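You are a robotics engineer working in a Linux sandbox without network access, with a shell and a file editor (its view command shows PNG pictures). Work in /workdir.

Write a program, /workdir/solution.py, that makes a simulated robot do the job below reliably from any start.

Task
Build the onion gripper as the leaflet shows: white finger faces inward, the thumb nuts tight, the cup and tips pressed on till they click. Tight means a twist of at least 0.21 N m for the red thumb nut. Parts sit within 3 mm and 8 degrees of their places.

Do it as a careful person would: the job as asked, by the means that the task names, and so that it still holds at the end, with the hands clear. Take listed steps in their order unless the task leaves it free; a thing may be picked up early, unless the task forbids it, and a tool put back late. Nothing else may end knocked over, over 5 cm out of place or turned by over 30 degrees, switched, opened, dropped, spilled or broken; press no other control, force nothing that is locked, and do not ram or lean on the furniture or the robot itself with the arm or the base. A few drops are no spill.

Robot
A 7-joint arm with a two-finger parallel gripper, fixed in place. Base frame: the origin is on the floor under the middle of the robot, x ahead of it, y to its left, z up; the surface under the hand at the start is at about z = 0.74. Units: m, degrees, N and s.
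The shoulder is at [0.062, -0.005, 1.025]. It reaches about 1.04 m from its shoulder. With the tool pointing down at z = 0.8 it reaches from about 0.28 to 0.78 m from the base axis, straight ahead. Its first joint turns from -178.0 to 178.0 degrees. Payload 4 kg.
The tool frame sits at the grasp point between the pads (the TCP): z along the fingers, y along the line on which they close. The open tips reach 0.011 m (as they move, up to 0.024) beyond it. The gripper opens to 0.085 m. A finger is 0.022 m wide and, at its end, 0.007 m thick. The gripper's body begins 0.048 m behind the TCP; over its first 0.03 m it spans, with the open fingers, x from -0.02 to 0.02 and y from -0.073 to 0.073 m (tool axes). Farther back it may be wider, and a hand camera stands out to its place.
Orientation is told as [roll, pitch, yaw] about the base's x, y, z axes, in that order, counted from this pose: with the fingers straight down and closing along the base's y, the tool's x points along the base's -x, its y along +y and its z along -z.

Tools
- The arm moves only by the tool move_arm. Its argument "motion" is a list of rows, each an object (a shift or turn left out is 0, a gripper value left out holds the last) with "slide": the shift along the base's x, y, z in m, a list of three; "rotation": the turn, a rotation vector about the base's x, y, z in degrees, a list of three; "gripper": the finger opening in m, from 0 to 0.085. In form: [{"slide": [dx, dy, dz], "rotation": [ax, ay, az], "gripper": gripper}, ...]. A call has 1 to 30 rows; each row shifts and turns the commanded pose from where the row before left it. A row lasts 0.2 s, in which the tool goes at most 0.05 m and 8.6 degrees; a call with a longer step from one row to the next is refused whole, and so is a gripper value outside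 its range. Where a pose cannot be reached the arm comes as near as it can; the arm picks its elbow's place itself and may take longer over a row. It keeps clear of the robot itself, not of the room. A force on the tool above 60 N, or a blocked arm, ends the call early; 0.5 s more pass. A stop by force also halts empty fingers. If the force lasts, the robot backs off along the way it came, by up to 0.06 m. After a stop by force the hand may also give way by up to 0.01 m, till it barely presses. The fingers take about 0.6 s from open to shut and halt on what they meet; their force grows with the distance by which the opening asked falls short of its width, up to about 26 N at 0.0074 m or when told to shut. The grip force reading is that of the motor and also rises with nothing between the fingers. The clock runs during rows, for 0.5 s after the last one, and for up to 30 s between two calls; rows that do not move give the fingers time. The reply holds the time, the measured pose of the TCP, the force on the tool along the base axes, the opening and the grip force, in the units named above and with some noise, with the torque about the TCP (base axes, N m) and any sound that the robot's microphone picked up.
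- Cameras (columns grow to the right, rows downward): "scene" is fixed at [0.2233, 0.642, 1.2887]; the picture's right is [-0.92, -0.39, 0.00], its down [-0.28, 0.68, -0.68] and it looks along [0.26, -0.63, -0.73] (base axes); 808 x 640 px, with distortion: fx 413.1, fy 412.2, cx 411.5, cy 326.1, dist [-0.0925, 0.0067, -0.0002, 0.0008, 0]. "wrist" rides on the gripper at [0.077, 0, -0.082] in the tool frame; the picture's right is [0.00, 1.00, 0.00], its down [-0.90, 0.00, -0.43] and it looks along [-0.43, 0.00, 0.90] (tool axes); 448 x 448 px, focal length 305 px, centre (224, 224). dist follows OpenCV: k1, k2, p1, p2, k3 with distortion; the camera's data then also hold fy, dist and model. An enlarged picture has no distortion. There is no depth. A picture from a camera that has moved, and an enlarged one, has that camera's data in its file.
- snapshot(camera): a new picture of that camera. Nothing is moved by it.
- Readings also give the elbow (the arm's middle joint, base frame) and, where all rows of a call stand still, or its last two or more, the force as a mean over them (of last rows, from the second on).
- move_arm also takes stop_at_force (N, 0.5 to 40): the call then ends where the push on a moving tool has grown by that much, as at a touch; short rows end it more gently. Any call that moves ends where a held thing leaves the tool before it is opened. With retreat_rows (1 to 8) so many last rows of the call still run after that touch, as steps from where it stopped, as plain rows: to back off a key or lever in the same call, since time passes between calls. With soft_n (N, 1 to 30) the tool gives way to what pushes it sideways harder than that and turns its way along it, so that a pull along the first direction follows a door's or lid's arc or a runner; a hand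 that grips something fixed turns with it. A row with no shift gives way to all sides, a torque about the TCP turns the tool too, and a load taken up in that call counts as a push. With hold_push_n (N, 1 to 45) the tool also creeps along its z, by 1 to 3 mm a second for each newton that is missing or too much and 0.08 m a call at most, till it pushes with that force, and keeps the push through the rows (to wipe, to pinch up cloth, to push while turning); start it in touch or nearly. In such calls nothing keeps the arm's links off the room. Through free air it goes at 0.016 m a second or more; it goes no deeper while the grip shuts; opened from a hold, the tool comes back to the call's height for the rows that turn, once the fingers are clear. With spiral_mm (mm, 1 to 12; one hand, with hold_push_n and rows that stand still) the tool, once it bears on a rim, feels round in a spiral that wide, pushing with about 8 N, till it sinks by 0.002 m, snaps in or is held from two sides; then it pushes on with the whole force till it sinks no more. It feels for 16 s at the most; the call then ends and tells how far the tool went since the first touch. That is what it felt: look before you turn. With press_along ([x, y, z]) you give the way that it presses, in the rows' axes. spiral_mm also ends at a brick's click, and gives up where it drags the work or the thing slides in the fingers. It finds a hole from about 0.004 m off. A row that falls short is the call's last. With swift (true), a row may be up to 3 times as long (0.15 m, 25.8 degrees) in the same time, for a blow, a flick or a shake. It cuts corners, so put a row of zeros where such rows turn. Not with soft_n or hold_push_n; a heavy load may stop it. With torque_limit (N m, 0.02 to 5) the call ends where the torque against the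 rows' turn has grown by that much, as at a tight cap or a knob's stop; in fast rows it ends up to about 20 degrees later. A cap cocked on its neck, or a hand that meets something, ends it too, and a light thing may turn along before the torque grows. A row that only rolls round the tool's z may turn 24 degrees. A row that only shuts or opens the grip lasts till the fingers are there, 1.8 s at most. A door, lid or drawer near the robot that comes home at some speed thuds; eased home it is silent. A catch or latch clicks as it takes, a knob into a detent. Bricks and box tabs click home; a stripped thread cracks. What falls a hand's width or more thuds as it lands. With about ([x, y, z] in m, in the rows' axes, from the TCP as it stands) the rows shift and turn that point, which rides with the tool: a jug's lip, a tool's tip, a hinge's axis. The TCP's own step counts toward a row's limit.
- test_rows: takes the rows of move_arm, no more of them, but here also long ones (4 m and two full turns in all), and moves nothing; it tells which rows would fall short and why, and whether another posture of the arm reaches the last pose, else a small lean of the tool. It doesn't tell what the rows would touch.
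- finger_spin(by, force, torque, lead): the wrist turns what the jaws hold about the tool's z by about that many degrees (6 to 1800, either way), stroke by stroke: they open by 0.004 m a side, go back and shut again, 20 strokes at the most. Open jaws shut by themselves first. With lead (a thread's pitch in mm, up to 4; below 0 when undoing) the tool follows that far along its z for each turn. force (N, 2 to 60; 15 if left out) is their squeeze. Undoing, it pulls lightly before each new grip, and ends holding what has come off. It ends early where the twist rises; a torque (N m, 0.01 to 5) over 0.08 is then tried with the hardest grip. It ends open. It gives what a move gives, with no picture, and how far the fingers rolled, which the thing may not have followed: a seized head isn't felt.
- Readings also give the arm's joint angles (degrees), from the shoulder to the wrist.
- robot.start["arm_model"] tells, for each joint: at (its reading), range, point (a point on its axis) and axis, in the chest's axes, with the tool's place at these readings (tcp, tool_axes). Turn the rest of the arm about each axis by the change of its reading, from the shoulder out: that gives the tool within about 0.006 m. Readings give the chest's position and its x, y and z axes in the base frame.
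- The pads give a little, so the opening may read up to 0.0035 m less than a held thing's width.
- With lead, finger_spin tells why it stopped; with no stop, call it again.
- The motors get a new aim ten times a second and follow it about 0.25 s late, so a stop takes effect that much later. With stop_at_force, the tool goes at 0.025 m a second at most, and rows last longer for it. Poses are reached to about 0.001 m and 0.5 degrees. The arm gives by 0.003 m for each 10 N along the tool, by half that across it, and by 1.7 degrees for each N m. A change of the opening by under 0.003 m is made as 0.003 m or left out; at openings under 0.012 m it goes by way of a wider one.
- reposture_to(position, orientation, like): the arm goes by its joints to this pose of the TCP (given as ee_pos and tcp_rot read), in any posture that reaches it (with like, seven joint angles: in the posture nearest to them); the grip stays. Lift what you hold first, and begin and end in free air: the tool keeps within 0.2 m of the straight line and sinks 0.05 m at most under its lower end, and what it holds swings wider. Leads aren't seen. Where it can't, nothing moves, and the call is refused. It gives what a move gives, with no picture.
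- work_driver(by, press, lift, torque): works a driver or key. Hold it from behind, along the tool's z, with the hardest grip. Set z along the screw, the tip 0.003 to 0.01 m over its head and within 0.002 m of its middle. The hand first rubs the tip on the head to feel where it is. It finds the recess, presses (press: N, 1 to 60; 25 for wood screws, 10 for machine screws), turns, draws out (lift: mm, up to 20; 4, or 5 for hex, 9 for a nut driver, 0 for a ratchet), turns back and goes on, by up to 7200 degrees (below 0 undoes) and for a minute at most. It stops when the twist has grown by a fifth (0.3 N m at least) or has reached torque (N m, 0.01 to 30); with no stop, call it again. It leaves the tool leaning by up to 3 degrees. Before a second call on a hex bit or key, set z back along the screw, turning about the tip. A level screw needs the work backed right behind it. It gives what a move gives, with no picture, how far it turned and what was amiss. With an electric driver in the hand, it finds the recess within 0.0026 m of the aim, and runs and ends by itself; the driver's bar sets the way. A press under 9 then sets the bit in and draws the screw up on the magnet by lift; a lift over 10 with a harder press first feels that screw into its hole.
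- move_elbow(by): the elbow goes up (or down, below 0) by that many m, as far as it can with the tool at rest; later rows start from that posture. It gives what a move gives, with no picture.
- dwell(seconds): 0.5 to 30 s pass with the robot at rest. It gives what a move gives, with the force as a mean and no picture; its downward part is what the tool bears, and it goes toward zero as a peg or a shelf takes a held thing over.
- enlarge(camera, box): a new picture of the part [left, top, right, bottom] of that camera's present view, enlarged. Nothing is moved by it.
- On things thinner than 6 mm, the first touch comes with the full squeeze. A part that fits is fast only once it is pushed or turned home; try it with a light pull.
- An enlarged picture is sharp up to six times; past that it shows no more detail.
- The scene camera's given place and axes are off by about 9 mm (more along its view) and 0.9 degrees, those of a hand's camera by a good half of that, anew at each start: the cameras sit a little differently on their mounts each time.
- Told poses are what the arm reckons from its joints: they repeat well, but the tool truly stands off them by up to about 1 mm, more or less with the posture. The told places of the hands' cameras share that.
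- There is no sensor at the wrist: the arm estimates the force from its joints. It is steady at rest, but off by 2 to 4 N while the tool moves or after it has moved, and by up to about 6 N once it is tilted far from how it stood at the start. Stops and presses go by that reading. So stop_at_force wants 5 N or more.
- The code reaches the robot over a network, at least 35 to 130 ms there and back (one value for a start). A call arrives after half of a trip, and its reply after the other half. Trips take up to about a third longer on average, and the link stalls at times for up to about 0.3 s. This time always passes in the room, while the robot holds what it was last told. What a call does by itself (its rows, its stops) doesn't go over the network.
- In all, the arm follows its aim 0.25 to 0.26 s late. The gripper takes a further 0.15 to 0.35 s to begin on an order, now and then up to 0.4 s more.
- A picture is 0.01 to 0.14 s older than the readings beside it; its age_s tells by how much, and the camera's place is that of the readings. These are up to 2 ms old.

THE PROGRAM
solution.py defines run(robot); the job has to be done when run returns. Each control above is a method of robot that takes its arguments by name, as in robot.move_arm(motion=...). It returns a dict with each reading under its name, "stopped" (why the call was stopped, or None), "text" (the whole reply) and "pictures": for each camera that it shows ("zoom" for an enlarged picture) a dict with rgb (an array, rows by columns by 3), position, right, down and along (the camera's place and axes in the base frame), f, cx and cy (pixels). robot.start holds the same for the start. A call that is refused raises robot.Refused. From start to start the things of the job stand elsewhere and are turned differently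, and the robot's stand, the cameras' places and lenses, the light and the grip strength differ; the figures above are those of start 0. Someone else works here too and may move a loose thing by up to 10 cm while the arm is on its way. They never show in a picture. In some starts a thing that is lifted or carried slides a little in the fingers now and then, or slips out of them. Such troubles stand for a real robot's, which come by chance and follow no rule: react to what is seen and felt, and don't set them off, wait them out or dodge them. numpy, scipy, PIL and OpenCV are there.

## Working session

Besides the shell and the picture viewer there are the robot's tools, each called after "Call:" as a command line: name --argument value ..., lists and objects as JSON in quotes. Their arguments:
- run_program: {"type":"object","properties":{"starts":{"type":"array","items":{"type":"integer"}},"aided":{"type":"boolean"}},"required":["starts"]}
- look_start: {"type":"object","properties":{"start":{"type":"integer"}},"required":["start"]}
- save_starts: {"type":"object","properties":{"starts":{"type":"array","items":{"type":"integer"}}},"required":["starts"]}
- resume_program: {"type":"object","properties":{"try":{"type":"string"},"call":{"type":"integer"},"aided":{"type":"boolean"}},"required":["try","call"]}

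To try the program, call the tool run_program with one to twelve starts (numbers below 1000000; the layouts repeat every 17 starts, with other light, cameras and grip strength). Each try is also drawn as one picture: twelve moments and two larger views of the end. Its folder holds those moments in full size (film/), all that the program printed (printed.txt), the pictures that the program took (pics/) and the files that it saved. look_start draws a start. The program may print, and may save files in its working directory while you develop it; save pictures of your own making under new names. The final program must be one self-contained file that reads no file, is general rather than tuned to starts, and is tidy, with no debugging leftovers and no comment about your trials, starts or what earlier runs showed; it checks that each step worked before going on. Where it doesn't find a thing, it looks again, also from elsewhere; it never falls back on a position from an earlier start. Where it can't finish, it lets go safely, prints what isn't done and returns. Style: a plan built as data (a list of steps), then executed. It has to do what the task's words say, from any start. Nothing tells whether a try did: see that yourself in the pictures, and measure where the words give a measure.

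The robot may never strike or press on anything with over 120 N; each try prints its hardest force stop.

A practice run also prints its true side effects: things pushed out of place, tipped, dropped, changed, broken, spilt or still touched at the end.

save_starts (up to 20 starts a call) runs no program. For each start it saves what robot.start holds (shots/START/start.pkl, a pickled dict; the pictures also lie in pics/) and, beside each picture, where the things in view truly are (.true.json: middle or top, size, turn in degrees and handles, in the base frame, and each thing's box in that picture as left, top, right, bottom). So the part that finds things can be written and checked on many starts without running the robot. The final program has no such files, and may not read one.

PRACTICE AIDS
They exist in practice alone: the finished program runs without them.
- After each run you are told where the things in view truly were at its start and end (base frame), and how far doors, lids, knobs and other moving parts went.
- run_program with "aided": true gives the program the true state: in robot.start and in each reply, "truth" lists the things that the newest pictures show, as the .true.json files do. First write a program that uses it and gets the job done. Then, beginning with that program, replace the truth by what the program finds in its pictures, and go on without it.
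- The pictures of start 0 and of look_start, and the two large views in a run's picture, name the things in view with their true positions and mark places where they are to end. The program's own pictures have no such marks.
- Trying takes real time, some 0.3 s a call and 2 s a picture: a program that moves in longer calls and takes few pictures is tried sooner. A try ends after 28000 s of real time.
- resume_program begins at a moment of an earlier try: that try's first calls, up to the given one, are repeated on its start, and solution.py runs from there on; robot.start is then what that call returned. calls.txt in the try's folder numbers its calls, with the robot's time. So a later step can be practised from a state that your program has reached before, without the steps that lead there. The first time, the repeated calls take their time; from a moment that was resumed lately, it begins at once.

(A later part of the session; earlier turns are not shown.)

Call:
run_program --starts '[2,3,13,15,16,0]'

```text
start 2: the program ran to its end; ended at 1307 s after 888 calls; force stops 0; side effects: none; picture: runs/025_start2/film.png
truly, at the start (base frame, m): gripper palm middle [0.571, 0.299, 0.774], turned 29.0 degrees; bellows finger middle [0.256, 0.5, 0.791], turned -88.0 degrees; bellows finger middle [0.435, 0.586, 0.791], turned -71.0 degrees; bellows finger middle [0.449, 0.523, 0.791], turned -43.0 degrees; bellows finger middle [0.494, 0.48, 0.791], turned -43.0 degrees; spacer sleeve middle [0.658, 0.146, 0.751], turned -45.0 degrees; spacer sleeve middle [0.701, 0.102, 0.751], turned -45.0 degrees; spacer sleeve middle [0.732, 0.042, 0.751], turned -68.0 degrees; spacer sleeve middle [0.809, -0.008, 0.751], turned 71.0 degrees; suction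 stem middle [0.292, 0.537, 0.775], turned 142.0 degrees; clamp plate middle [0.811, 0.168, 0.761], turned -45.0 degrees; red thumb nut middle [0.617, 0.105, 0.752], turned -45.0 degrees; finger tip middle [0.37, 0.488, 0.756], turned 48.0 degrees; red thumb nut middle [0.66, 0.061, 0.752], turned -45.0 degrees; finger tip middle [0.355, 0.583, 0.756], turned 0.0 degrees; red thumb nut middle [0.704, 0.017, 0.752], turned -45.0 degrees
truly, at the end (base frame, m): gripper palm middle [0.572, 0.299, 0.774], turned 29.0 degrees; bellows finger middle [0.528, 0.275, 0.811], turned 119.0 degrees; bellows finger middle [0.596, 0.255, 0.811], turned -151.0 degrees; bellows finger middle [0.548, 0.343, 0.811], turned 29.0 degrees; bellows finger middle [0.616, 0.324, 0.811], turned -61.0 degrees; suction stem middle [0.571, 0.299, 0.795], turned 111.0 degrees; clamp plate middle [0.572, 0.299, 0.793], turned 29.0 degrees; red thumb nut middle [0.493, 0.321, 0.804], turned -127.0 degrees; finger tip middle [0.616, 0.324, 0.862], turned 107.0 degrees; red thumb nut middle [0.651, 0.276, 0.804], turned -101.0 degrees; finger tip middle [0.548, 0.343, 0.862], turned -32.0 degrees; red thumb nut middle [0.594, 0.378, 0.804], turned -8.0 degrees; finger tip middle [0.596, 0.255, 0.862], turned -74.0 degrees; red thumb nut middle [0.549, 0.22, 0.804], turned -9.0 degrees; finger tip middle [0.528, 0.275, 0.862], turned -149.0 degrees; suction cup middle [0.571, 0.299, 0.833], turned -1.0 degrees
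nut 1 on: the nut does not stand as it seemed to
nut 3 on: the nut does not stand as it seemed to
nut 4 on: the nut does not stand as it seemed to
cup on: the cup does not stand as it seemed to
real 834 cpu 71

start 3: the program ran to its end; ended at 427 s after 331 calls; force stops 0; side effects: none; picture: runs/025_start3/film.png
truly, at the start (base frame, m): gripper palm middle [0.568, 0.239, 0.774], turned 148.0 degrees; bellows finger middle [0.385, 0.573, 0.791], turned 52.0 degrees; bellows finger middle [0.467, 0.519, 0.791], turned -134.0 degrees; bellows finger middle [0.488, 0.474, 0.791], turned -46.0 degrees; bellows finger middle [0.532, 0.43, 0.791], turned -46.0 degrees; spacer sleeve middle [0.693, 0.111, 0.751], turned -45.0 degrees; spacer sleeve middle [0.737, 0.067, 0.751], turned -45.0 degrees; spacer sleeve middle [0.792, 0.029, 0.751], turned 38.0 degrees; spacer sleeve middle [0.824, -0.021, 0.751], turned -45.0 degrees; suction stem middle [0.447, 0.613, 0.771], turned -22.0 degrees; clamp plate middle [0.846, 0.133, 0.761], turned -45.0 degrees; red thumb nut middle [0.652, 0.07, 0.752], turned -45.0 degrees; finger tip middle [0.302, 0.466, 0.756], turned -46.0 degrees; red thumb nut middle [0.696, 0.026, 0.752], turned -45.0 degrees; finger tip middle [0.373, 0.419, 0.756], turned 78.0 degrees; red thumb nut middle [0.74, -0.018, 0.752], turned -45.0 degrees
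truly, at the end (base frame, m): gripper palm middle [0.568, 0.239, 0.774], turned 148.0 degrees; bellows finger middle [0.528, 0.257, 0.815], turned 57.0 degrees; bellows finger middle [0.542, 0.197, 0.811], turned 148.0 degrees; bellows finger middle [0.611, 0.213, 0.811], turned -122.0 degrees; bellows finger middle [0.597, 0.274, 0.815], turned -32.0 degrees; spacer sleeve middle [0.647, 0.258, 0.783], turned -39.0 degrees; spacer sleeve middle [0.489, 0.221, 0.783], turned 51.0 degrees; spacer sleeve middle [0.587, 0.159, 0.783], turned -32.0 degrees; suction stem middle [0.568, 0.239, 0.795], turned -54.0 degrees; clamp plate middle [0.51, 0.349, 0.788], turned -1.0 degrees; red thumb nut middle [0.652, 0.07, 0.752], turned -45.0 degrees; finger tip middle [0.301, 0.466, 0.756], turned -46.0 degrees; red thumb nut middle [0.696, 0.026, 0.752], turned -45.0 degrees; finger tip middle [0.373, 0.42, 0.756], turned 78.0 degrees; red thumb nut middle [0.74, -0.018, 0.752], turned -45.0 degrees; finger tip middle [0.388, 0.377, 0.756], turned -46.0 degrees
plate on: the plate slipped out of the hand
plate on: there is no way to take the part
plate on: there is no way to take the part
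plate on: there is no way to take the part
plate on: there is no way to take the part
plate on: there is no way to take the part
GAVE UP at plate on
real 233 cpu 30

start 13: the program ran to its end; ended at 1204 s after 862 calls; force stops 0; side effects: none; picture: runs/025_start13/film.png
truly, at the start (base frame, m): gripper palm middle [0.473, 0.261, 0.774], turned -165.0 degrees; bellows finger middle [0.302, 0.524, 0.791], turned 126.0 degrees; bellows finger middle [0.215, 0.545, 0.791], turned 45.0 degrees; bellows finger middle [0.346, 0.486, 0.791], turned -47.0 degrees; bellows finger middle [0.389, 0.441, 0.791], turned -47.0 degrees; spacer sleeve middle [0.551, 0.111, 0.751], turned -45.0 degrees; spacer sleeve middle [0.595, 0.067, 0.751], turned -45.0 degrees; spacer sleeve middle [0.639, 0.023, 0.751], turned -45.0 degrees; spacer sleeve middle [0.681, -0.046, 0.751], turned -133.0 degrees; suction stem middle [0.239, 0.496, 0.775], turned -47.0 degrees; clamp plate middle [0.705, 0.133, 0.761], turned -45.0 degrees; red thumb nut middle [0.511, 0.069, 0.752], turned -45.0 degrees; finger tip middle [0.266, 0.457, 0.756], turned 67.0 degrees; red thumb nut middle [0.554, 0.026, 0.752], turned -45.0 degrees; finger tip middle [0.19, 0.483, 0.756], turned -37.0 degrees; red thumb nut middle [0.598, -0.018, 0.752], turned -45.0 degrees
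truly, at the end (base frame, m): gripper palm middle [0.472, 0.26, 0.774], turned -165.0 degrees; bellows finger middle [0.423, 0.247, 0.811], turned 105.0 degrees; bellows finger middle [0.459, 0.308, 0.811], turned 15.0 degrees; bellows finger middle [0.52, 0.272, 0.811], turned -76.0 degrees; bellows finger middle [0.485, 0.212, 0.811], turned -165.0 degrees; suction stem middle [0.471, 0.259, 0.795], turned -107.0 degrees; clamp plate middle [0.471, 0.26, 0.793], turned -76.0 degrees; red thumb nut middle [0.543, 0.218, 0.804], turned -128.0 degrees; finger tip middle [0.485, 0.212, 0.862], turned 22.0 degrees; red thumb nut middle [0.43, 0.189, 0.804], turned -22.0 degrees; finger tip middle [0.52, 0.272, 0.862], turned -8.0 degrees; red thumb nut middle [0.513, 0.331, 0.804], turned -22.0 degrees; finger tip middle [0.423, 0.247, 0.862], turned -2.0 degrees; red thumb nut middle [0.401, 0.301, 0.804], turned -114.0 degrees; finger tip middle [0.459, 0.308, 0.862], turned -92.0 degrees; suction cup middle [0.471, 0.259, 0.833], turned -77.0 degrees
nut 1 on: the nut does not stand as it seemed to
nut 2 on: the nut does not stand as it seemed to
nut 3 on: the nut does not stand as it seemed to
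nut 4 on: the nut does not stand as it seemed to
real 810 cpu 65

start 15: the program ran to its end; ended at 1442 s after 1117 calls; force stops 0; side effects: none; picture: runs/025_start15/film.png
truly, at the start (base frame, m): gripper palm middle [0.605, 0.17, 0.774], turned -147.0 degrees; bellows finger middle [0.386, 0.403, 0.791], turned 148.0 degrees; bellows finger middle [0.484, 0.5, 0.791], turned -40.0 degrees; bellows finger middle [0.531, 0.461, 0.791], turned -40.0 degrees; bellows finger middle [0.579, 0.421, 0.791], turned -40.0 degrees; spacer sleeve middle [0.728, 0.075, 0.751], turned -45.0 degrees; spacer sleeve middle [0.772, 0.031, 0.751], turned -45.0 degrees; spacer sleeve middle [0.796, -0.005, 0.751], turned -92.0 degrees; spacer sleeve middle [0.837, -0.049, 0.751], turned -116.0 degrees; suction stem middle [0.443, 0.432, 0.775], turned -125.0 degrees; clamp plate middle [0.882, 0.097, 0.761], turned -45.0 degrees; red thumb nut middle [0.687, 0.034, 0.752], turned -45.0 degrees; finger tip middle [0.435, 0.54, 0.756], turned -129.0 degrees; red thumb nut middle [0.731, -0.01, 0.752], turned -45.0 degrees; finger tip middle [0.398, 0.507, 0.756], turned 0.0 degrees; red thumb nut middle [0.775, -0.053, 0.752], turned -45.0 degrees
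truly, at the end (base frame, m): gripper palm middle [0.603, 0.17, 0.774], turned -147.0 degrees; bellows finger middle [0.576, 0.212, 0.811], turned 33.0 degrees; bellows finger middle [0.645, 0.197, 0.811], turned -57.0 degrees; bellows finger middle [0.561, 0.143, 0.811], turned 123.0 degrees; bellows finger middle [0.63, 0.128, 0.811], turned -147.0 degrees; suction stem middle [0.603, 0.17, 0.795], turned -152.0 degrees; clamp plate middle [0.604, 0.169, 0.793], turned 33.0 degrees; red thumb nut middle [0.586, 0.089, 0.804], turned 2.0 degrees; finger tip middle [0.561, 0.143, 0.862], turned 114.0 degrees; red thumb nut middle [0.621, 0.25, 0.804], turned -13.0 degrees; finger tip middle [0.576, 0.212, 0.862], turned -28.0 degrees; red thumb nut middle [0.523, 0.187, 0.804], turned -101.0 degrees; finger tip middle [0.645, 0.197, 0.862], turned -142.0 degrees; red thumb nut middle [0.684, 0.152, 0.804], turned 79.0 degrees; finger tip middle [0.63, 0.128, 0.862], turned -37.0 degrees; suction cup middle [0.603, 0.17, 0.833], turned -97.0 degrees
sleeve 3 on: the sleeve does not stand as it seemed to
nut 3 on: the nut does not stand as it seemed to
real 975 cpu 58

start 16: the program ran to its end; ended at 1533 s after 1208 calls; force stops 0; side effects: none; picture: runs/025_start16/film.png
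truly, at the start (base frame, m): gripper palm middle [0.583, 0.4, 0.774], turned -34.0 degrees; bellows finger middle [0.331, 0.655, 0.791], turned 53.0 degrees; bellows finger middle [0.421, 0.61, 0.791], turned -48.0 degrees; bellows finger middle [0.457, 0.576, 0.791], turned -45.0 degrees; bellows finger middle [0.5, 0.532, 0.791], turned -45.0 degrees; spacer sleeve middle [0.658, 0.217, 0.751], turned -45.0 degrees; spacer sleeve middle [0.701, 0.173, 0.751], turned -45.0 degrees; spacer sleeve middle [0.763, 0.107, 0.751], turned 116.0 degrees; spacer sleeve middle [0.789, 0.085, 0.751], turned -45.0 degrees; suction stem middle [0.278, 0.598, 0.775], turned 61.0 degrees; clamp plate middle [0.811, 0.239, 0.761], turned -45.0 degrees; red thumb nut middle [0.617, 0.176, 0.752], turned -45.0 degrees; finger tip middle [0.343, 0.527, 0.756], turned 153.0 degrees; red thumb nut middle [0.66, 0.132, 0.752], turned -45.0 degrees; finger tip middle [0.408, 0.68, 0.756], turned -112.0 degrees; red thumb nut middle [0.704, 0.088, 0.752], turned -45.0 degrees
truly, at the end (base frame, m): gripper palm middle [0.584, 0.399, 0.774], turned -35.0 degrees; bellows finger middle [0.613, 0.44, 0.811], turned -35.0 degrees; bellows finger middle [0.555, 0.358, 0.811], turned 145.0 degrees; bellows finger middle [0.543, 0.428, 0.811], turned 55.0 degrees; bellows finger middle [0.625, 0.37, 0.811], turned -125.0 degrees; suction stem middle [0.583, 0.399, 0.795], turned 26.0 degrees; clamp plate middle [0.585, 0.399, 0.793], turned 55.0 degrees; red thumb nut middle [0.665, 0.413, 0.804], turned -88.0 degrees; finger tip middle [0.625, 0.37, 0.862], turned 147.0 degrees; red thumb nut middle [0.503, 0.385, 0.804], turned -93.0 degrees; finger tip middle [0.555, 0.358, 0.862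], turned -148.0 degrees; red thumb nut middle [0.598, 0.318, 0.804], turned 4.0 degrees; finger tip middle [0.613, 0.44, 0.862], turned -65.0 degrees; red thumb nut middle [0.57, 0.48, 0.804], turned 13.0 degrees; finger tip middle [0.543, 0.428, 0.862], turned -35.0 degrees; suction cup middle [0.583, 0.399, 0.833], turned -95.0 degrees
real 1043 cpu 50

start 0: the program ran to its end; ended at 1884 s after 1462 calls; force stops 0; side effects: none; picture: runs/025_start0/film.png
truly, at the start (base frame, m): gripper palm middle [0.466, 0.235, 0.774], turned -60.0 degrees; bellows finger middle [0.314, 0.528, 0.791], turned 67.0 degrees; bellows finger middle [0.218, 0.472, 0.791], turned -65.0 degrees; bellows finger middle [0.34, 0.473, 0.791], turned -40.0 degrees; bellows finger middle [0.387, 0.433, 0.791], turned -40.0 degrees; spacer sleeve middle [0.551, 0.111, 0.751], turned -45.0 degrees; spacer sleeve middle [0.595, 0.067, 0.751], turned -45.0 degrees; spacer sleeve middle [0.622, 0.039, 0.751], turned -150.0 degrees; spacer sleeve middle [0.683, -0.021, 0.751], turned -45.0 degrees; suction stem middle [0.301, 0.589, 0.771], turned -46.0 degrees; clamp plate middle [0.705, 0.133, 0.761], turned -45.0 degrees; red thumb nut middle [0.511, 0.069, 0.752], turned -45.0 degrees; finger tip middle [0.276, 0.455, 0.756], turned 131.0 degrees; red thumb nut middle [0.554, 0.026, 0.752], turned -45.0 degrees; finger tip middle [0.194, 0.52, 0.756], turned -85.0 degrees; red thumb nut middle [0.598, -0.018, 0.752], turned -45.0 degrees
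truly, at the end (base frame, m): gripper palm middle [0.467, 0.236, 0.774], turned -62.0 degrees; bellows finger middle [0.444, 0.28, 0.811], turned 28.0 degrees; bellows finger middle [0.424, 0.213, 0.811], turned 118.0 degrees; bellows finger middle [0.512, 0.259, 0.811], turned -62.0 degrees; bellows finger middle [0.491, 0.192, 0.811], turned -152.0 degrees; suction stem middle [0.468, 0.236, 0.795], turned -93.0 degrees; clamp plate middle [0.466, 0.236, 0.793], turned -62.0 degrees; red thumb nut middle [0.546, 0.212, 0.804], turned -134.0 degrees; finger tip middle [0.276, 0.455, 0.756], turned 131.0 degrees; red thumb nut middle [0.443, 0.157, 0.804], turned -4.0 degrees; finger tip middle [0.194, 0.52, 0.756], turned -85.0 degrees; red thumb nut middle [0.491, 0.314, 0.804], turned -17.0 degrees; finger tip middle [0.249, 0.367, 0.756], turned -40.0 degrees; red thumb nut middle [0.389, 0.26, 0.804], turned -101.0 degrees; finger tip middle [0.297, 0.326, 0.756], turned -40.0 degrees; suction cup middle [0.308, 0.406, 0.759], turned -40.0 degrees
sleeve 1 on: the sleeve is no longer where it was seen
finger 4 in: the finger has shifted in the hand
nut 4 tight: the nut did not get tight
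nut 4 tight: the palm was not found
nut 4 tight: the nut is not on its stud
nut 4 tight: the nut is not on its stud
nut 4 tight: the palm was not found
nut 4 tight: the nut is not on its stud
GAVE UP at nut 4 tight
real 1338 cpu 85
```

```bash
cd /workdir; grep -A60 "===== plate on" runs/025_start3/notes.txt | cut -c1-220 | head -50; grep -B2 -A70 "===== nut 4 tight" runs/025_start0/notes.txt | cut -c1-220
```

```text
[263 319s] ===== plate on
[266 324s] watch  plate [847.1 131.8 759.5] 44.7 single [-0.  -0.   0.1] 1.0
[274 336s] drawn True [0.80976621 0.0954638  0.75963887]
[277 339s] watch A plate [810.1  94.7 759.3] 44.4 single [-0.  -0.   0.2] 1.0
[280 342s] watch B plate [810.1  94.7 759.4] 44.4 single [ 0.1  0.1 -0. ] 1.0
[284 347s] gripped plate 0.0632 23.0 lean 3.2
[285 347s] held plate [ 2.46 -1.58 -0.44  0.05  0.03 -0.35] 1.0 0.0632
[287 353s] SETBACK plate on the plate slipped out of the hand [0.544 0.263 0.908]
[287 353s] STATE setback287.pkl call 287
[290 356s] palm near [0.5686 0.2388 0.7397] -32.2 0.77
[291 356s] confirm plate [-0.19 -0.08 -1.45] 0.2 0.26
[297 367s] confirm plate [-0.65 -0.32  1.23] 0.3 0.21
[306 382s] studied plate [510.2 348.8 788.6] lean 29 169 0.93
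[306 382s] guess tip 0.0 [0.528 0.378 0.756]
[306 382s] SETBACK plate on there is no way to take the part [0.48  0.389 0.91 ]
[306 382s] STATE setback306.pkl call 306
[315 399s] studied plate [510.4 348.8 789.1] lean 29 169 0.98
[315 399s] guess cup 0.99 [0.432 0.419 0.744]
[321 414s] studied cup [433.2 416.3 759.5] lean 0 0 0.8
[321 414s] SETBACK plate on there is no way to take the part [0.395 0.451 0.909]
[321 414s] STATE setback321.pkl call 321
[324 421s] SETBACK plate on there is no way to take the part [0.357 0.399 1.033]
[324 421s] STATE setback324.pkl call 324
[327 423s] SETBACK plate on there is no way to take the part [0.319 0.348 1.034]
[327 423s] STATE setback327.pkl call 327
[330 426s] SETBACK plate on there is no way to take the part [0.281 0.296 1.032]
[331 427s] STATE state11.pkl call 331
[970 1308s] confirm nut [0.08 0.41 0.48] 0.0 0.83
[970 1308s] STATE state19.pkl call 970
[970 1308s] ===== nut 4 tight
[970 1308s] stroke 270 0.0 315.0
[977 1332s] turned 270 [-0.9 -0.1  2.3] 0.0269 0.026 [-1.7  1.1  2.3] -0.08 
[984 1346s] turned 540 [-0.3  0.2  2.1] 0.026 0.026 [-4.6  1.6 -0.9] -0.11 
[989 1359s] turned 810 [-0.5  0.7  2. ] 0.026 0.026 [-4.5  0.8 -2.7] -0.13 
[994 1371s] turned 1080 [-0.3  0.6  1.2] 0.026 0.026 [-2.4  2.6 -1.8] -0.16 
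[999 1385s] turned 1350 [-0.5  0.3  0.9] 0.026 0.026 [-2.7  2.3 -1. ] -0.1 
[1004 1397s] turned 1620 [-0.5  0.  -0.2] 0.026 0.026 [-3.8  0.9 -2. ] -0.12 
[1011 1411s] turned 1891 [-0.7 -0.6 -0.5] 0.026 0.026 [-2.6 -1.3 -1.6] -0.23 
[1016 1424s] turned 2161 [-0.5 -0.1 -0.3] 0.026 0.026 [-4.5 -0.7 -2.7] -0.06 
[1022 1434s] turned 2178 [-0.6  0.1  0.1] 0.026 0.026 [-1.2  1.9 -0.3] -0.39 stopped in row 2: th
[1045 1453s] loose [-0.02, -0.18, -0.25, 0.21, 0.17, 0.18, 0.17, 0.22, 0.1, 0.06, -0.02, -0.02, -0.08, -0.22, 0.15, 0.19, 0.18, 0.12]
[1045 1453s] turned 2267 [-0.4 -0.2 -0.3] 0.028 0.0277 [-0.5  2.  -1.1] 0.12 
[1051 1460s] turned 2297 [-0.5  0.1 -0.5] 0.0277 0.026 [-1.9  1.4 -0.3] -0.06 stopped in row 2: th
[1073 1479s] loose [-0.05, -0.05, 0.01, -0.2, -0.29, 0.02, 0.12, 0.14, 0.05, 0.05, -0.01, -0.16, -0.12, -0.19, -0.09, 0.15, 0.2, 0.11]
[1073 1479s] turned 2387 [-0.2 -0.3 -0.3] 0.0277 0.0277 [-0.8  3.1  0. ] 0.11 
[1078 1486s] turned 2419 [-0.9  0.6 -0.5] 0.0277 0.026 [-0.9  4.1 -1. ] -0.13 stopped in row 2: th
[1101 1504s] loose [0.01, 0.08, -0.07, -0.1, -0.12, -0.13, 0.32, 0.25, 0.13, 0.19, 0.14, 0.09, -0.13, -0.22, -0.21, 0.27, 0.2, 0.17]
[1101 1504s] turned 2509 [-0.4 -0.5 -0. ] 0.0277 0.0277 [-0.3  2.8 -0.8] 0.17 
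[1107 1512s] turned 2519 [-1.1 -0.3 -0. ] 0.0277 0.0277 [-2.2  0.7 -2.3] -0.25 stopped in row 1: th
[1131 1531s] loose [0.08, -0.01, 0.0, -0.07, -0.1, -0.11, 0.16, 0.26, 0.13, 0.12, 0.02, 0.04, 0.01, -0.11, -0.2, 0.24, 0.19, 0.13]
[1131 1531s] turned 2608 [-0.1  0.1 -0.4] 0.0277 0.0272 [-2.5  2.7 -2.2] 0.13 
[1153 1550s] loose [0.17, -0.05, -0.07, -0.09, -0.17, -0.17, 0.06, 0.12, 0.16, 0.18, 0.05, 0.08, -0.1, -0.05, -0.36, -0.08, 0.29, 0.28]
[1153 1550s] turned 2698 [ 0.1  0.4 -0.2] 0.0272 0.0272 [-0.2  1.4 -3.1] 0.28 
[1175 1570s] loose [0.15, 0.07, 0.05, 0.0, -0.15, -0.09, -0.08, 0.28, 0.1, 0.1, 0.05, -0.03, 0.03, -0.08, -0.22, -0.2, 0.27, 0.19]
[1175 1570s] turned 2788 [-0.2 -0.1  0.1] 0.0272 0.0269 [-2.5  2.5 -2.1] 0.19 
[1198 1590s] loose [0.1, 0.08, 0.06, 0.0, -0.06, -0.12, -0.33, 0.26, 0.15, 0.22, 0.11, 0.23, -0.02, 0.01, -0.11, -0.23, 0.16, 0.21]
[1198 1590s] turned 2877 [ 0.2  0.1 -0.6] 0.0272 0.0269 [ 0.3  1.6 -0.6] 0.21 
[1220 1609s] loose [0.18, 0.06, 0.04, -0.06, -0.03, 0.03, -0.17, 0.11, 0.27, 0.18, 0.04, -0.08, -0.02, -0.08, -0.07, -0.22, 0.16, 0.34]
[1220 1609s] turned 2966 [0.1 0.2 0.6] 0.0269 0.0263 [ 1.5  1.3 -1.5] 0.34 
[1242 1628s] loose [0.3, 0.21, 0.05, -0.01, -0.05, -0.14, -0.2, 0.01, 0.3, 0.18, 0.16, 0.16, 0.1, 0.02, -0.03, -0.14, -0.02, 0.35]
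[1242 1628s] turned 3055 [ 0.1  0.  -0.2] 0.0269 0.0263 [ 1.   2.3 -1. ] 0.35 
[1264 1648s] loose [0.14, 0.15, 0.0, -0.01, 0.06, -0.07, -0.17, -0.14, 0.3, 0.24, 0.11, 0.04, 0.09, -0.03, -0.01, -0.22, -0.17, 0.25]
[1264 1648s] turned 3145 [ 0.5  0.4 -0.2] 0.0263 0.026 [-0.8  1.4 -1.7] 0.25 
[1287 1668s] loose [0.27, 0.24, 0.11, 0.1, -0.05, 0.04, -0.17, -0.12, 0.27, 0.18, 0.21, 0.14, 0.08, 0.02, 0.03, -0.12, -0.19, 0.07]
[1287 1668s] turned 3234 [ 0.  -0.1  0.5] 0.0263 0.026 [ 2.   3.8 -1.3] 0.07 
[1309 1689s] loose [0.24, 0.15, 0.06, 0.01, -0.02, -0.12, -0.03, -0.1, 0.16, 0.22, 0.34, 0.16, 0.16, 0.2, -0.05, -0.22, -0.34, 0.03]
[1309 1689s] turned 3323 [ 0.  -0.2 -0. ] 0.026 0.026 [ 0.5  2.7 -0.1] 0.03 
[1310 1691s] SETBACK nut 4 tight the nut did not get tight [0.546 0.213 0.83 ]
[1310 1691s] STATE setback1310.pkl call 1310
[1313 1695s] palm near [0.3911 0.2589 0.74  ] 38.6 0.25
[1315 1696s] palm near [0.3894 0.2615 0.7398] 26.0 0.24
[1318 1701s] palm near [0.8007 0.3908 0.74  ] 46.9 0.12
[1320 1702s] palm near [0.712  0.5103 0.74  ] 22.8 0.26
[1322 1706s] palm near [0.5172 0.5776 0.74  ] -9.4 0.23
[1324 1708s] palm near [0.66   0.5411 0.7399] -3.0 0.3
[1327 1714s] palm near [ 0.4742 -0.0213  0.7396] 43.4 0.2
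[1329 1715s] palm near [0.4476 0.1595 0.7399] 44.8 0.51
[1332 1720s] palm near [0.7429 0.4673 0.7398] 49.5 0.39
[1334 1723s] palm near [0.7348 0.5357 0.7398] 41.7 0.35
[1337 1727s] palm near [0.6866 0.265  0.7403] 51.6 0.17
[1339 1728s] palm near [0.4997 0.2617 0.7398] 7.0 0.33
[1342 1732s] palm near [0.2858 0.3246 0.7397] 62.9 0.18
[1344 1734s] palm near [0.2784 0.4378 0.7401] 35.3 0.22
[1347 1737s] palm near [ 0.4249 -0.0128  0.7401] 44.1 0.29
[1349 1738s] palm near [0.4486 0.1683 0.7399] 56.8 0.22
[1352 1743s] palm near [0.7727 0.4174 0.7398] -3.8 0.23
[1354 1745s] palm near [0.7567 0.4715 0.7396] 17.9 0.27
[1357 1748s] palm near [0.3901 0.2578 0.7398] 37.6 0.26
[1359 1750s] palm near [0.4469 0.1543 0.7398] 17.6 0.2
[1359 1750s] SETBACK nut 4 tight the palm was not found [0.34  0.219 1.032]
[1359 1750s] STATE setback1359.pkl call 1359
[1362 1752s] stroke 270 0.0 315.0
[1367 1761s] SETBACK nut 4 tight the nut is not on its stud [0.547 0.213 0.836]
[1367 1761s] STATE setback1367.pkl call 1367
[1371 1767s] palm near [0.391  0.2586 0.7397] 39.4 0.2
[1373 1769s] palm near [0.451  0.1563 0.7399] 22.0 0.15
[1376 1773s] palm near [0.7723 0.4156 0.7398] 41.7 0.17
[1378 1776s] palm near [0.7567 0.4014 0.7395] -4.6 0.24
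[1380 1779s] palm near [0.5168 0.5787 0.7398] -7.9 0.27
[1382 1782s] palm near [0.6622 0.5419 0.74  ] -3.3 0.28
```

View /workdir/runs/025_start3/film.png

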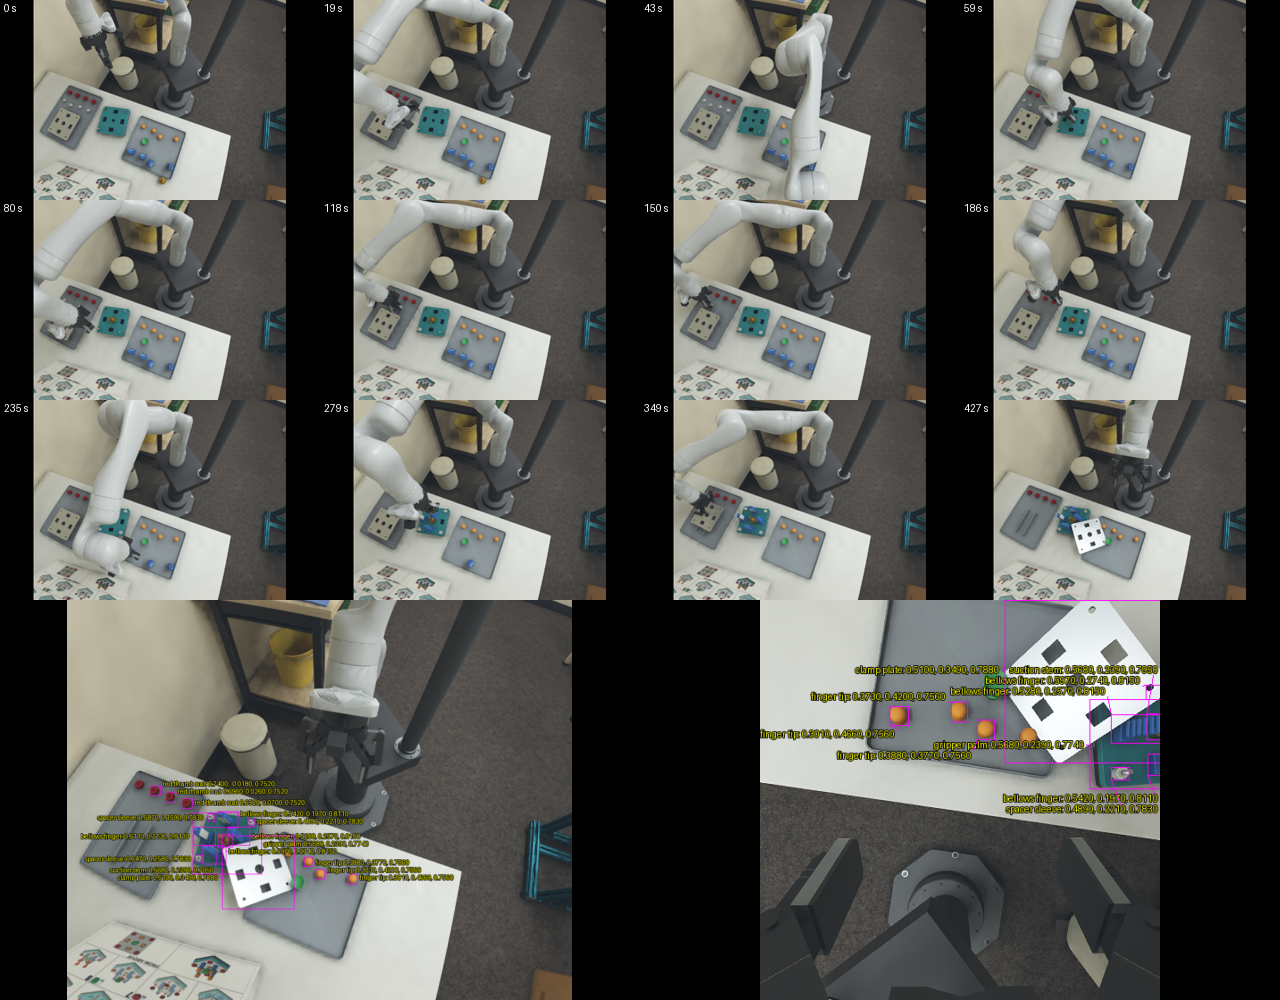

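```bash
cd /workdir; sed -n 283,289p runs/025_start3/calls.txt | cut -c1-400; for s in 0 2 13 15 16; do echo "--- $s $(grep -m1 gripped runs/025_start$s/notes.txt)"; awk '/===== nut . tight/{printf "\n%s %s: ", $4,$5; n=0} /stroke/{printf "st %s %s | ",$4,$5} /\] turned/{ for(i=1;i<=NF;i++) if($i ~ /\]$/) j=i; printf "%s%s ", $(j+1), (NF>j+1?"*("$4")":"")} /\] (tighten|loose)/{ if(n++<2){$1="";$2=""; printf "\n      %s ",$0}}' runs/025_start$s/notes.txt; echo; done
```

```text
283 345.3 s move_arm
284 347.1 s move_arm
285 347.3 s enlarge
286 349.1 s move_arm
287 353.2 s move_arm
288 354.9 s move_arm
289 356.4 s move_arm
--- 0 [34 46s] gripped stem 0.016 25.9 lean 0.3

nut 1: st 270 0.0 | -0.02 -0.15 -0.26 -0.15 -0.06 -0.08 -0.21 0.03 -0.35*(2170) 
        loose [-0.04, 0.15, 0.17, 0.23, 0.14, 0.21, 0.03, 0.01, -0.1, -0.07, -0.16, -0.18, 0.23, 0.24, 0.13, 0.17, 0.1, -0.04] -0.04 -0.06*(2286) 
        loose [0.0, -0.18, -0.29, -0.02, 0.36, 0.2, 0.12, 0.03, 0.02, -0.02, -0.06, -0.13, 0.02, 0.13, 0.23, 0.14, 0.04, 0.01] 0.01 -0.02*(2400) -0.1 -0.05*(2519) 0.26 0.13 0.2 0.25 
nut 2: st 270 0.0 | -0.13 -0.16 -0.2 -0.07 -0.11 -0.21 -0.29 -0.06 -0.3*(2195) 
        tighten [0.07, 0.1, -0.05, 0.03, 0.03, -0.12, -0.09, 0.12, 0.16, 0.4, 0.25] 0.19 0.0272 0.19 
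nut 3: st 270 0.0 | -0.11 -0.05*(331) 
        loose [-0.15, -0.04, -0.16, -0.09, -0.05, -0.21, -0.05, -0.13, -0.15, -0.23, -0.16, -0.14, -0.12, -0.11, -0.05, -0.1, -0.05, -0.2] -0.2 -0.17 -0.01 -0.14 -0.02 -0.19 -0.09*(1974) 
        loose [-0.13, -0.11, -0.05, -0.08, -0.19, -0.17, -0.21, -0.07, -0.18, -0.09, -0.18, -0.12, -0.09, -0.07, -0.04, -0.16, -0.12, -0.21] -0.21 -0.36*(2214) 0.01 -0.12*(2329) 0.14 -0.16*(2444) 0.16 
nut 4: st 270 0.0 | -0.08 -0.11 -0.13 -0.16 -0.1 -0.12 -0.23 -0.06 -0.39*(2178) 
        loose [-0.02, -0.18, -0.25, 0.21, 0.17, 0.18, 0.17, 0.22, 0.1, 0.06, -0.02, -0.02, -0.08, -0.22, 0.15, 0.19, 0.18, 0.12] 0.12 -0.06*(2297) 
        loose [-0.05, -0.05, 0.01, -0.2, -0.29, 0.02, 0.12, 0.14, 0.05, 0.05, -0.01, -0.16, -0.12, -0.19, -0.09, 0.15, 0.2, 0.11] 0.11 -0.13*(2419) 0.17 -0.25*(2519) 0.13 0.28 0.19 0.21 0.34 0.35 0.25 0.07 0.03 st 270 0.0 | st 270 0.0 | st 270 0.0 | 
--- 2 [32 44s] gripped stem 0.0156 40.9 lean 0.3

nut 1: st 270 0.0 | 0.0 -0.03 -0.04 -0.14 -0.03 -0.07 -0.19 0.04*(2161) 
        tighten [0.01, 0.11, 0.32, 0.35] 0.23 0.0258 0.23 
nut 2: st 270 0.0 | -0.11 -0.15 0.05 -0.09 -0.05 -0.14 0.02 -0.03 -0.23*(2178) 
        tighten [0.11, 0.07, 0.11, 0.19, 0.28, 0.11, -0.06, -0.2, 0.15, 0.34, 0.37] 0.46 0.0258 0.46 
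nut 3: st 270 0.0 | -0.04 0.06 -0.12 -0.08 -0.08 -0.04 0.03 -0.02 -0.49*(2196) 
        tighten [0.33, 0.17, 0.5] 0.36 0.0274 0.36 
nut 4: st 270 0.0 | -0.1 -0.33 -0.07 -0.03 -0.13 -0.12 -0.11 -0.09 -0.29*(2197) 
        tighten [0.14, 0.24, 0.24, 0.52] 0.5 0.0274 0.5 
--- 13 [32 46s] gripped stem 0.0156 29.7 lean 0.0

nut 1: st 270 0.0 | -0.06 -0.03 -0.14 -0.1 -0.03 -0.16 -0.1 0.07 -0.2*(2190) 
        tighten [0.18, 0.17, 0.04, -0.11, -0.17, 0.13, 0.39, 0.33] 0.32 0.0273 0.32 
nut 2: st 270 0.0 | -0.01 -0.06 -0.04 0.0 -0.07 -0.12 -0.05 -0.12*(2160) 
        tighten [0.17, 0.21, 0.26, 0.22, 0.38, 0.5] 0.34 0.0268 0.34 
nut 3: st 270 0.0 | -0.05 -0.07 0.0 0.08 -0.07 -0.03 -0.06 0.03 -0.35*(2193) 
        tighten [0.32, 0.22, 0.16, 0.16, 0.02, -0.15, 0.2, 0.38, 0.31] 0.39 0.0268 0.39 
nut 4: st 270 0.0 | -0.03 -0.07 0.01 -0.03 0.02 -0.1 0.02 -0.07 -0.16*(2175) 
        tighten [-0.09, -0.11, 0.19, 0.09, 0.15, 0.11, 0.29, 0.4] 0.26 0.0265 0.26 
--- 15 [32 43s] gripped stem 0.0156 40.5 lean 0.1

nut 1: st 135 0.0 | 0.05 0.04 0.13 0.16*(468) 
        loose [-0.02, 0.03, -0.02, 0.03, -0.08, -0.08, -0.18, -0.04, 0.09, -0.02, 0.0, -0.04, -0.18, -0.25, -0.15, -0.11, 0.01, -0.06] -0.06 0.09 0.02 -0.11 0.01 0.16 0.01 -0.14 0.09 0.05 0.06 0.05 -0.08 -0.61*(2229) 
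        tighten [-0.07, 0.41, 0.74] 0.64 0.0264 0.64 
nut 2: st 270 0.0 | 0.0 0.03*(287) 
        loose [-0.02, -0.04, 0.09, 0.01, 0.06, 0.1, -0.02, -0.13, -0.06, 0.03, -0.04, 0.07, 0.02, 0.1, 0.06, 0.01, 0.06, -0.09] -0.09 -0.02 0.0 0.01 -0.02*(1212) 
        loose [-0.19, -0.1, -0.03, -0.03, 0.01, -0.12, 0.01, 0.03, 0.07, 0.1, 0.04, -0.05, 0.01, -0.06, 0.02, 0.08, -0.06, -0.14] -0.14 -0.05*(1324) -0.03 -0.04 -0.03 -0.31*(2208) 0.17 
nut 3: st 270 0.0 | 0.09 -0.01*(419) 
        loose [-0.09, -0.05, 0.05, 0.0, 0.05, -0.04, 0.01, -0.04, 0.0, -0.02, -0.04, -0.04, -0.04, -0.03, -0.02, -0.01, 0.09, -0.04] -0.04 0.12 -0.12 0.07*(1138) 
        loose [0.15, 0.12, 0.14, -0.03, -0.08, 0.08, 0.15, 0.09, -0.01, 0.03, -0.03, 0.01, -0.13, -0.01, -0.08, -0.07, 0.04, 0.14] 0.14 0.11 0.16 0.11 -0.29*(2221) 0.57 
nut 4: st 270 0.0 | 0.2 0.13*(422) 
        loose [0.07, 0.14, 0.02, 0.07, -0.05, -0.09, -0.05, -0.13, -0.09, -0.12, 0.01, 0.0, 0.02, 0.0, -0.03, 0.12, 0.01, -0.16] -0.16 0.04 -0.1*(940) 
        loose [-0.03, 0.04, -0.04, -0.04, -0.17, -0.07, -0.02, 0.02, 0.05, 0.05, 0.05, 0.15, 0.0, -0.05, -0.07, 0.04, -0.07, 0.05] 0.05 -0.08 0.1 0.05*(1646) 0.06 0.14 0.12*(2101) 0.5 
--- 16 [32 42s] gripped stem 0.0156 35.6 lean 0.1

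nut 1: st 45 10.000000000000028 | 0.13 -0.01 -0.03 -0.05 -0.1 -0.02 -0.04 -0.19 -0.17 -0.15 -0.17 -0.21 -0.04 -0.23 -0.03 -0.23 -0.22 -0.22*(856) 
        loose [-0.1, -0.06, -0.11, -0.13, -0.15, -0.1, -0.08, -0.22, 0.04] 0.04 -0.09 -0.04 0.02 -0.02 -0.03 -0.12 -0.09 0.1 -0.07 -0.04 0.05 -0.09*(1465) 
        loose [-0.14, -0.02, -0.13, 0.08, -0.04, 0.0, -0.02, -0.06, -0.01] -0.01 -0.11 0.06 -0.14*(1618) -0.08 -0.17 0.04 -0.01*(1809) -0.01 -0.03*(1879) 0.04 -0.05 -0.11 0.13 0.02 -0.17 -0.06 0.06 -0.09*(2288) 0.4 
nut 2: st 270 0.0 | -0.07 -0.04 0.07 -0.09*(873) 
        loose [-0.04, -0.02, -0.03, 0.05, -0.07, -0.05, -0.07, -0.13, 0.05, -0.02, -0.07, -0.05, -0.11, -0.01, -0.08, -0.08, -0.06, -0.03] -0.03 -0.12*(1014) 
        loose [-0.01, 0.02, 0.21, -0.04, -0.03, -0.04, 0.1, -0.05, -0.16, -0.01, -0.08, -0.02, -0.07, -0.05, 0.08, -0.01, -0.06, -0.13] -0.13 0.01 0.01 -0.01 -0.23*(2182) 0.38 
nut 3: st 270 0.0 | 0.01 0.03 0.05 0.07 0.14 -0.07 -0.01 -0.05 -0.28*(2201) 
        tighten [0.26, 0.52] 0.64 0.0268 0.64 
nut 4: st 270 0.0 | 0.06 0.0*(332) 
        loose [0.05, 0.0, -0.03, -0.11, 0.04, 0.07, -0.03, -0.07, 0.06, 0.04, -0.11, -0.13, 0.0, 0.03, -0.03, 0.01, 0.04, -0.09] -0.09 0.02 0.11 -0.07 0.06 0.12 0.07 -0.14*(2169) 
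        tighten [0.25, 0.37] 0.46 0.0273 0.46 
```

```bash
cd /workdir; grep -h SOUND runs/025*/notes.txt | awk '{$1="";$2="";print}' | sort | uniq -c; for s in 0 15 2; do echo "--- $s"; grep -B4 -A6 -E "SETBACK (sleeve|finger|cup)" runs/025_start$s/notes.txt | cut -c1-200; done; grep -B2 -A8 -m1 "SETBACK nut" runs/025_start13/notes.txt | cut -c1-200
```

```text
     20   SOUND heard snap
--- 0
[44 58s] down [0.19 0.1  1.24] [-1.   1.1 -1.5] True
[47 60s] confirm stem [-0.48  0.09  0.22] -0.0 0.99
[47 60s] STATE state02.pkl call 47
[47 60s] ===== sleeve 1 on
[50 64s] SETBACK sleeve 1 on the sleeve is no longer where it was seen [0.51  0.574 0.889]
[50 64s] STATE setback50.pkl call 50
[53 68s] guess sleeve 0.37 [0.519 0.586 0.752]
[59 81s] studied sleeve [521.1 589.2 750.5] lean 90 64 0.29
[59 81s] guess sleeve 0.32 [0.573 0.689 0.752]
[65 97s] studied sleeve [573.  693.1 750.1] lean 74 -103 0.36
[65 97s] guess sleeve 0.35 [0.593 0.686 0.752]
--
[265 362s] held finger [-0.12 -0.3   0.    0.    0.   -0.11] 0.93 0.0204
[268 368s] palm [-0.41  0.08 -0.14] -0.03 0.99
[271 370s] held finger [-0.02 -0.03  1.87  0.15  0.    0.24] 0.1 0.0196
[271 370s]    loose [  0.03   2.23 -12.52  13.2    0.56  -0.07] 0.58
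[271 370s] SETBACK finger 4 in the finger has shifted in the hand [0.491 0.192 0.874]
[271 370s] STATE setback271.pkl call 271
[278 386s] palm near [0.4678 0.2353 0.7398] 30.0 0.99
[280 388s] guess finger 0.94 [0.41  0.459 0.744]
[286 401s] studied finger [427.7 479.7 761.9] lean 82 50 0.59
[289 408s] stand up finger [0.428 0.48  0.762] lean 82 cost 172.0 hold 7.0 tool 0 177 -> [0.521 0.367 0.755] 82 0 271
[293 416s] gripped finger 0.0213 26.2 lean 0.2
--- 15
[102 131s] STATE state04.pkl call 102
[102 131s] ===== sleeve 3 on
[106 135s] watch A sleeve [794.9  -6.  744. ] 0.0 single [0.4 0.3 2. ] 0.95
[109 138s] watch B sleeve agreement 0.0
[109 138s] SETBACK sleeve 3 on the sleeve does not stand as it seemed to [ 0.793 -0.007  0.794]
[109 138s] STATE setback109.pkl call 109
[112 142s] guess sleeve 0.32 [0.778 0.056 0.744]
[118 155s] studied sleeve [779.6  55.6 751.2] lean 0 0 0.88
[118 155s] guess finger 0.17 [0.877 0.095 0.744]
[122 162s] watch A sleeve [779.4  55.6 744.2] -179.9 single [0.3 0.4 1.9] 0.93
[125 165s] watch B sleeve [779.8  55.8 746. ] -179.9 single [-0.3 -0.5 -1. ] 0.92
--- 2
[717 1104s] STATE state20.pkl call 717
[717 1104s] ===== cup on
[721 1110s] watch A cup [414.3 458.6 744.3] 0.0 single [0.2 0.1 0.6] 0.99
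[724 1115s] watch B cup agreement 0.0
[724 1115s] SETBACK cup on the cup does not stand as it seemed to [0.414 0.458 0.807]
[724 1115s] STATE setback724.pkl call 724
[727 1119s] guess cup 1.0 [0.491 0.488 0.744]
[733 1131s] studied cup [487.  486.  758.9] lean 0 0 0.69
[737 1140s] watch A cup [486.7 486.  743.9] 0.0 single [0.2 0.2 0.9] 0.99
[740 1144s] watch B cup [486.9 486.2 744.5] 0.0 single [0.2 0.1 0.2] 0.86
[742 1146s] watch C cup [487.  486.1 744.4] 0.0 single [0.5 0.3 0.4] 0.85
[284 318s] ===== nut 1 on
[288 322s] watch A nut agreement 0.67
[288 322s] SETBACK nut 1 on the nut does not stand as it seemed to [ 0.597 -0.02   0.907]
[288 322s] STATE setback288.pkl call 288
[291 325s] guess nut 0.91 [ 0.594 -0.027  0.757]
[297 336s] studied nut [597.6 -18.5 752.5] lean 0 0 0.77
[300 342s] watch A nut [597.6 -18.5 744.5] 0.0 single [-0.1  0.  -0.2] 0.7
[303 346s] watch B nut [597.8 -18.3 745.1] 0.0 single [-0.1  0.1 -0.1] 0.82
[305 347s] watch C nut [597.7 -18.3 744.7] 0.0 single [-0.3 -0.  -0.4] 0.86
[308 351s] gripped nut 0.0281 29.9 lean 0.2
[309 351s] held nut [-0.28 -0.   -0.    0.    0.    0.  ] 0.76 0.0281
```

```bash
cd /workdir; sed -n '/===== sleeve 1 on/,/===== sleeve 2/p' runs/025_start0/notes.txt | cut -c1-200 | sed -n 7,22p;  sed -n '/===== finger 4 in/,/===== plate on/p' runs/025_start0/notes.txt | cut -c1-200; ls runs/025_start0/pics | sed -n 1,12p; ls runs/025_start0/pics | awk -F_ '$1>260 && $1<330' | grep png | tr '\n' ' '
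```

```text
[65 97s] studied sleeve [573.  693.1 750.1] lean 74 -103 0.36
[65 97s] guess sleeve 0.35 [0.593 0.686 0.752]
[71 113s] studied sleeve [593.5 694.8 744.9] lean 73 170 0.35
[71 113s] guess finger 0.18 [0.495 0.58  0.744]
[71 113s] guess nut 0.23 [0.611 0.574 0.757]
[71 113s] guess tip 0.35 [0.51  0.592 0.744]
[75 125s] looked for sleeve [0.548 0.118] ['nut', 'nut', 'nut', 'nut', 'plate', 'sleeve', 'sleeve', 'sleeve', 'sleeve', 'finger', 'tip', 'tip', 'cup', 'finger', 'finger']
[78 129s] watch A sleeve [683.8 -20.9 743.9] 0.0 single [ 0.5 -0.   1.5] 0.96
[81 132s] watch B sleeve [684.2 -20.9 745. ] 0.0 single [-0.3 -0.  -0.5] 0.99
[83 134s] watch C sleeve [684.1 -21.  744.8] 0.0 single [-0.6 -0.  -0.8] 1.0
[85 136s] gripped sleeve 0.016 25.8 lean 0.2
[86 136s] held sleeve [ 1.17 -0.01 -0.   -0.    0.    0.  ] 1.0 0.016
[89 141s] palm [-0.08  0.06 -0.04] -0.01 0.75
[92 143s] held sleeve [-0.04 -0.    0.1  -0.   -0.14  0.  ] 0.93 0.016
[93 143s] palm [ 0.21 -0.16 -0.05] -0.03 0.74
[94 144s] settled [-0.29 -0.   35.23] [-0.16  0.07  0.23]
[253 349s] ===== finger 4 in
[257 354s] watch A finger [387.7 433.5 743.9] -40.1 single [0.  0.  0.2] 1.0
[260 357s] watch B finger [387.8 433.7 744.4] -40.1 single [0.  0.1 0.1] 1.0
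[262 360s] watch C finger [387.7 433.7 744.5] -40.0 single [-0.1  0.1 -0. ] 0.96
[264 362s] gripped finger 0.0204 25.9 lean 0.2
[265 362s] held finger [-0.12 -0.3   0.    0.    0.   -0.11] 0.93 0.0204
[268 368s] palm [-0.41  0.08 -0.14] -0.03 0.99
[271 370s] held finger [-0.02 -0.03  1.87  0.15  0.    0.24] 0.1 0.0196
[271 370s]    loose [  0.03   2.23 -12.52  13.2    0.56  -0.07] 0.58
[271 370s] SETBACK finger 4 in the finger has shifted in the hand [0.491 0.192 0.874]
[271 370s] STATE setback271.pkl call 271
[278 386s] palm near [0.4678 0.2353 0.7398] 30.0 0.99
[280 388s] guess finger 0.94 [0.41  0.459 0.744]
[286 401s] studied finger [427.7 479.7 761.9] lean 82 50 0.59
[289 408s] stand up finger [0.428 0.48  0.762] lean 82 cost 172.0 hold 7.0 tool 0 177 -> [0.521 0.367 0.755] 82 0 271
[293 416s] gripped finger 0.0213 26.2 lean 0.2
[301 434s] guess finger 0.94 [0.507 0.38  0.744]
[307 448s] studied finger [485.2 399.7 751.2] lean 95 138 0.67
[309 454s] stand up finger [0.485 0.4   0.751] lean 95 cost 5.1 hold 4.3 tool 48 71 -> [0.365 0.46  0.744] 0 47 117
[317 466s] gripped finger 0.0213 25.6 lean 48.0
[325 485s] guess finger 0.95 [0.365 0.461 0.744]
[331 498s] studied finger [364.  460.4 791.2] lean 0 0 0.96
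[335 504s] watch A finger [364.3 460.7 744.2] 60.5 single [ 0. -0. -0.] 0.99
[338 507s] watch B finger [364.3 460.5 743.4] 60.5 single [-0.5  0.1  0.6] 0.99
[340 510s] watch C finger [364.  460.7 744.1] 60.5 single [-0.1  0.   0.3] 0.97
[345 514s] gripped finger 0.0204 25.2 lean 0.4
[346 514s] held finger [-0.06  0.63 -0.   -0.    0.   -0.02] 0.93 0.0204
[350 523s] palm [-0.72  0.31 -0.07] -0.07 0.99
[353 526s] held finger [ 0.04  0.23 -0.02  1.32 -0.   -0.01] 0.78 0.0204
[354 526s] palm [ 0.23 -0.04  0.03] 0.03 0.62
[356 528s] settled [ 0.13  0.08 14.81] [-0.34  0.15 -0.03]
[357 530s] down [-0.37 -0.06  0.26] [-0.2 -0.9 -2.2] True
[360 533s] confirm finger [-0.26 -0.24  0.49] 0.1 0.81
[360 533s] STATE state10.pkl call 360
[360 533s] ===== plate on
000_scene.json
000_scene.png
000_wrist.json
000_wrist.png
001_scene.json
001_scene.png
004_zoom.json
004_zoom.png
006_wrist.json
006_wrist.png
008_wrist.json
008_wrist.png
261_wrist.png 262_zoom.png 266_zoom.png 268_zoom.png 272_zoom.png 275_wrist.png 278_zoom.png 279_wrist.png 285_zoom.png 288_wrist.png 289_zoom.png 292_zoom.png 294_zoom.png 297_zoom.png 301_wrist.png 304_zoom.png 311_zoom.png 314_zoom.png 316_zoom.png 318_zoom.png 320_zoom.png 324_zoom.png 
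```

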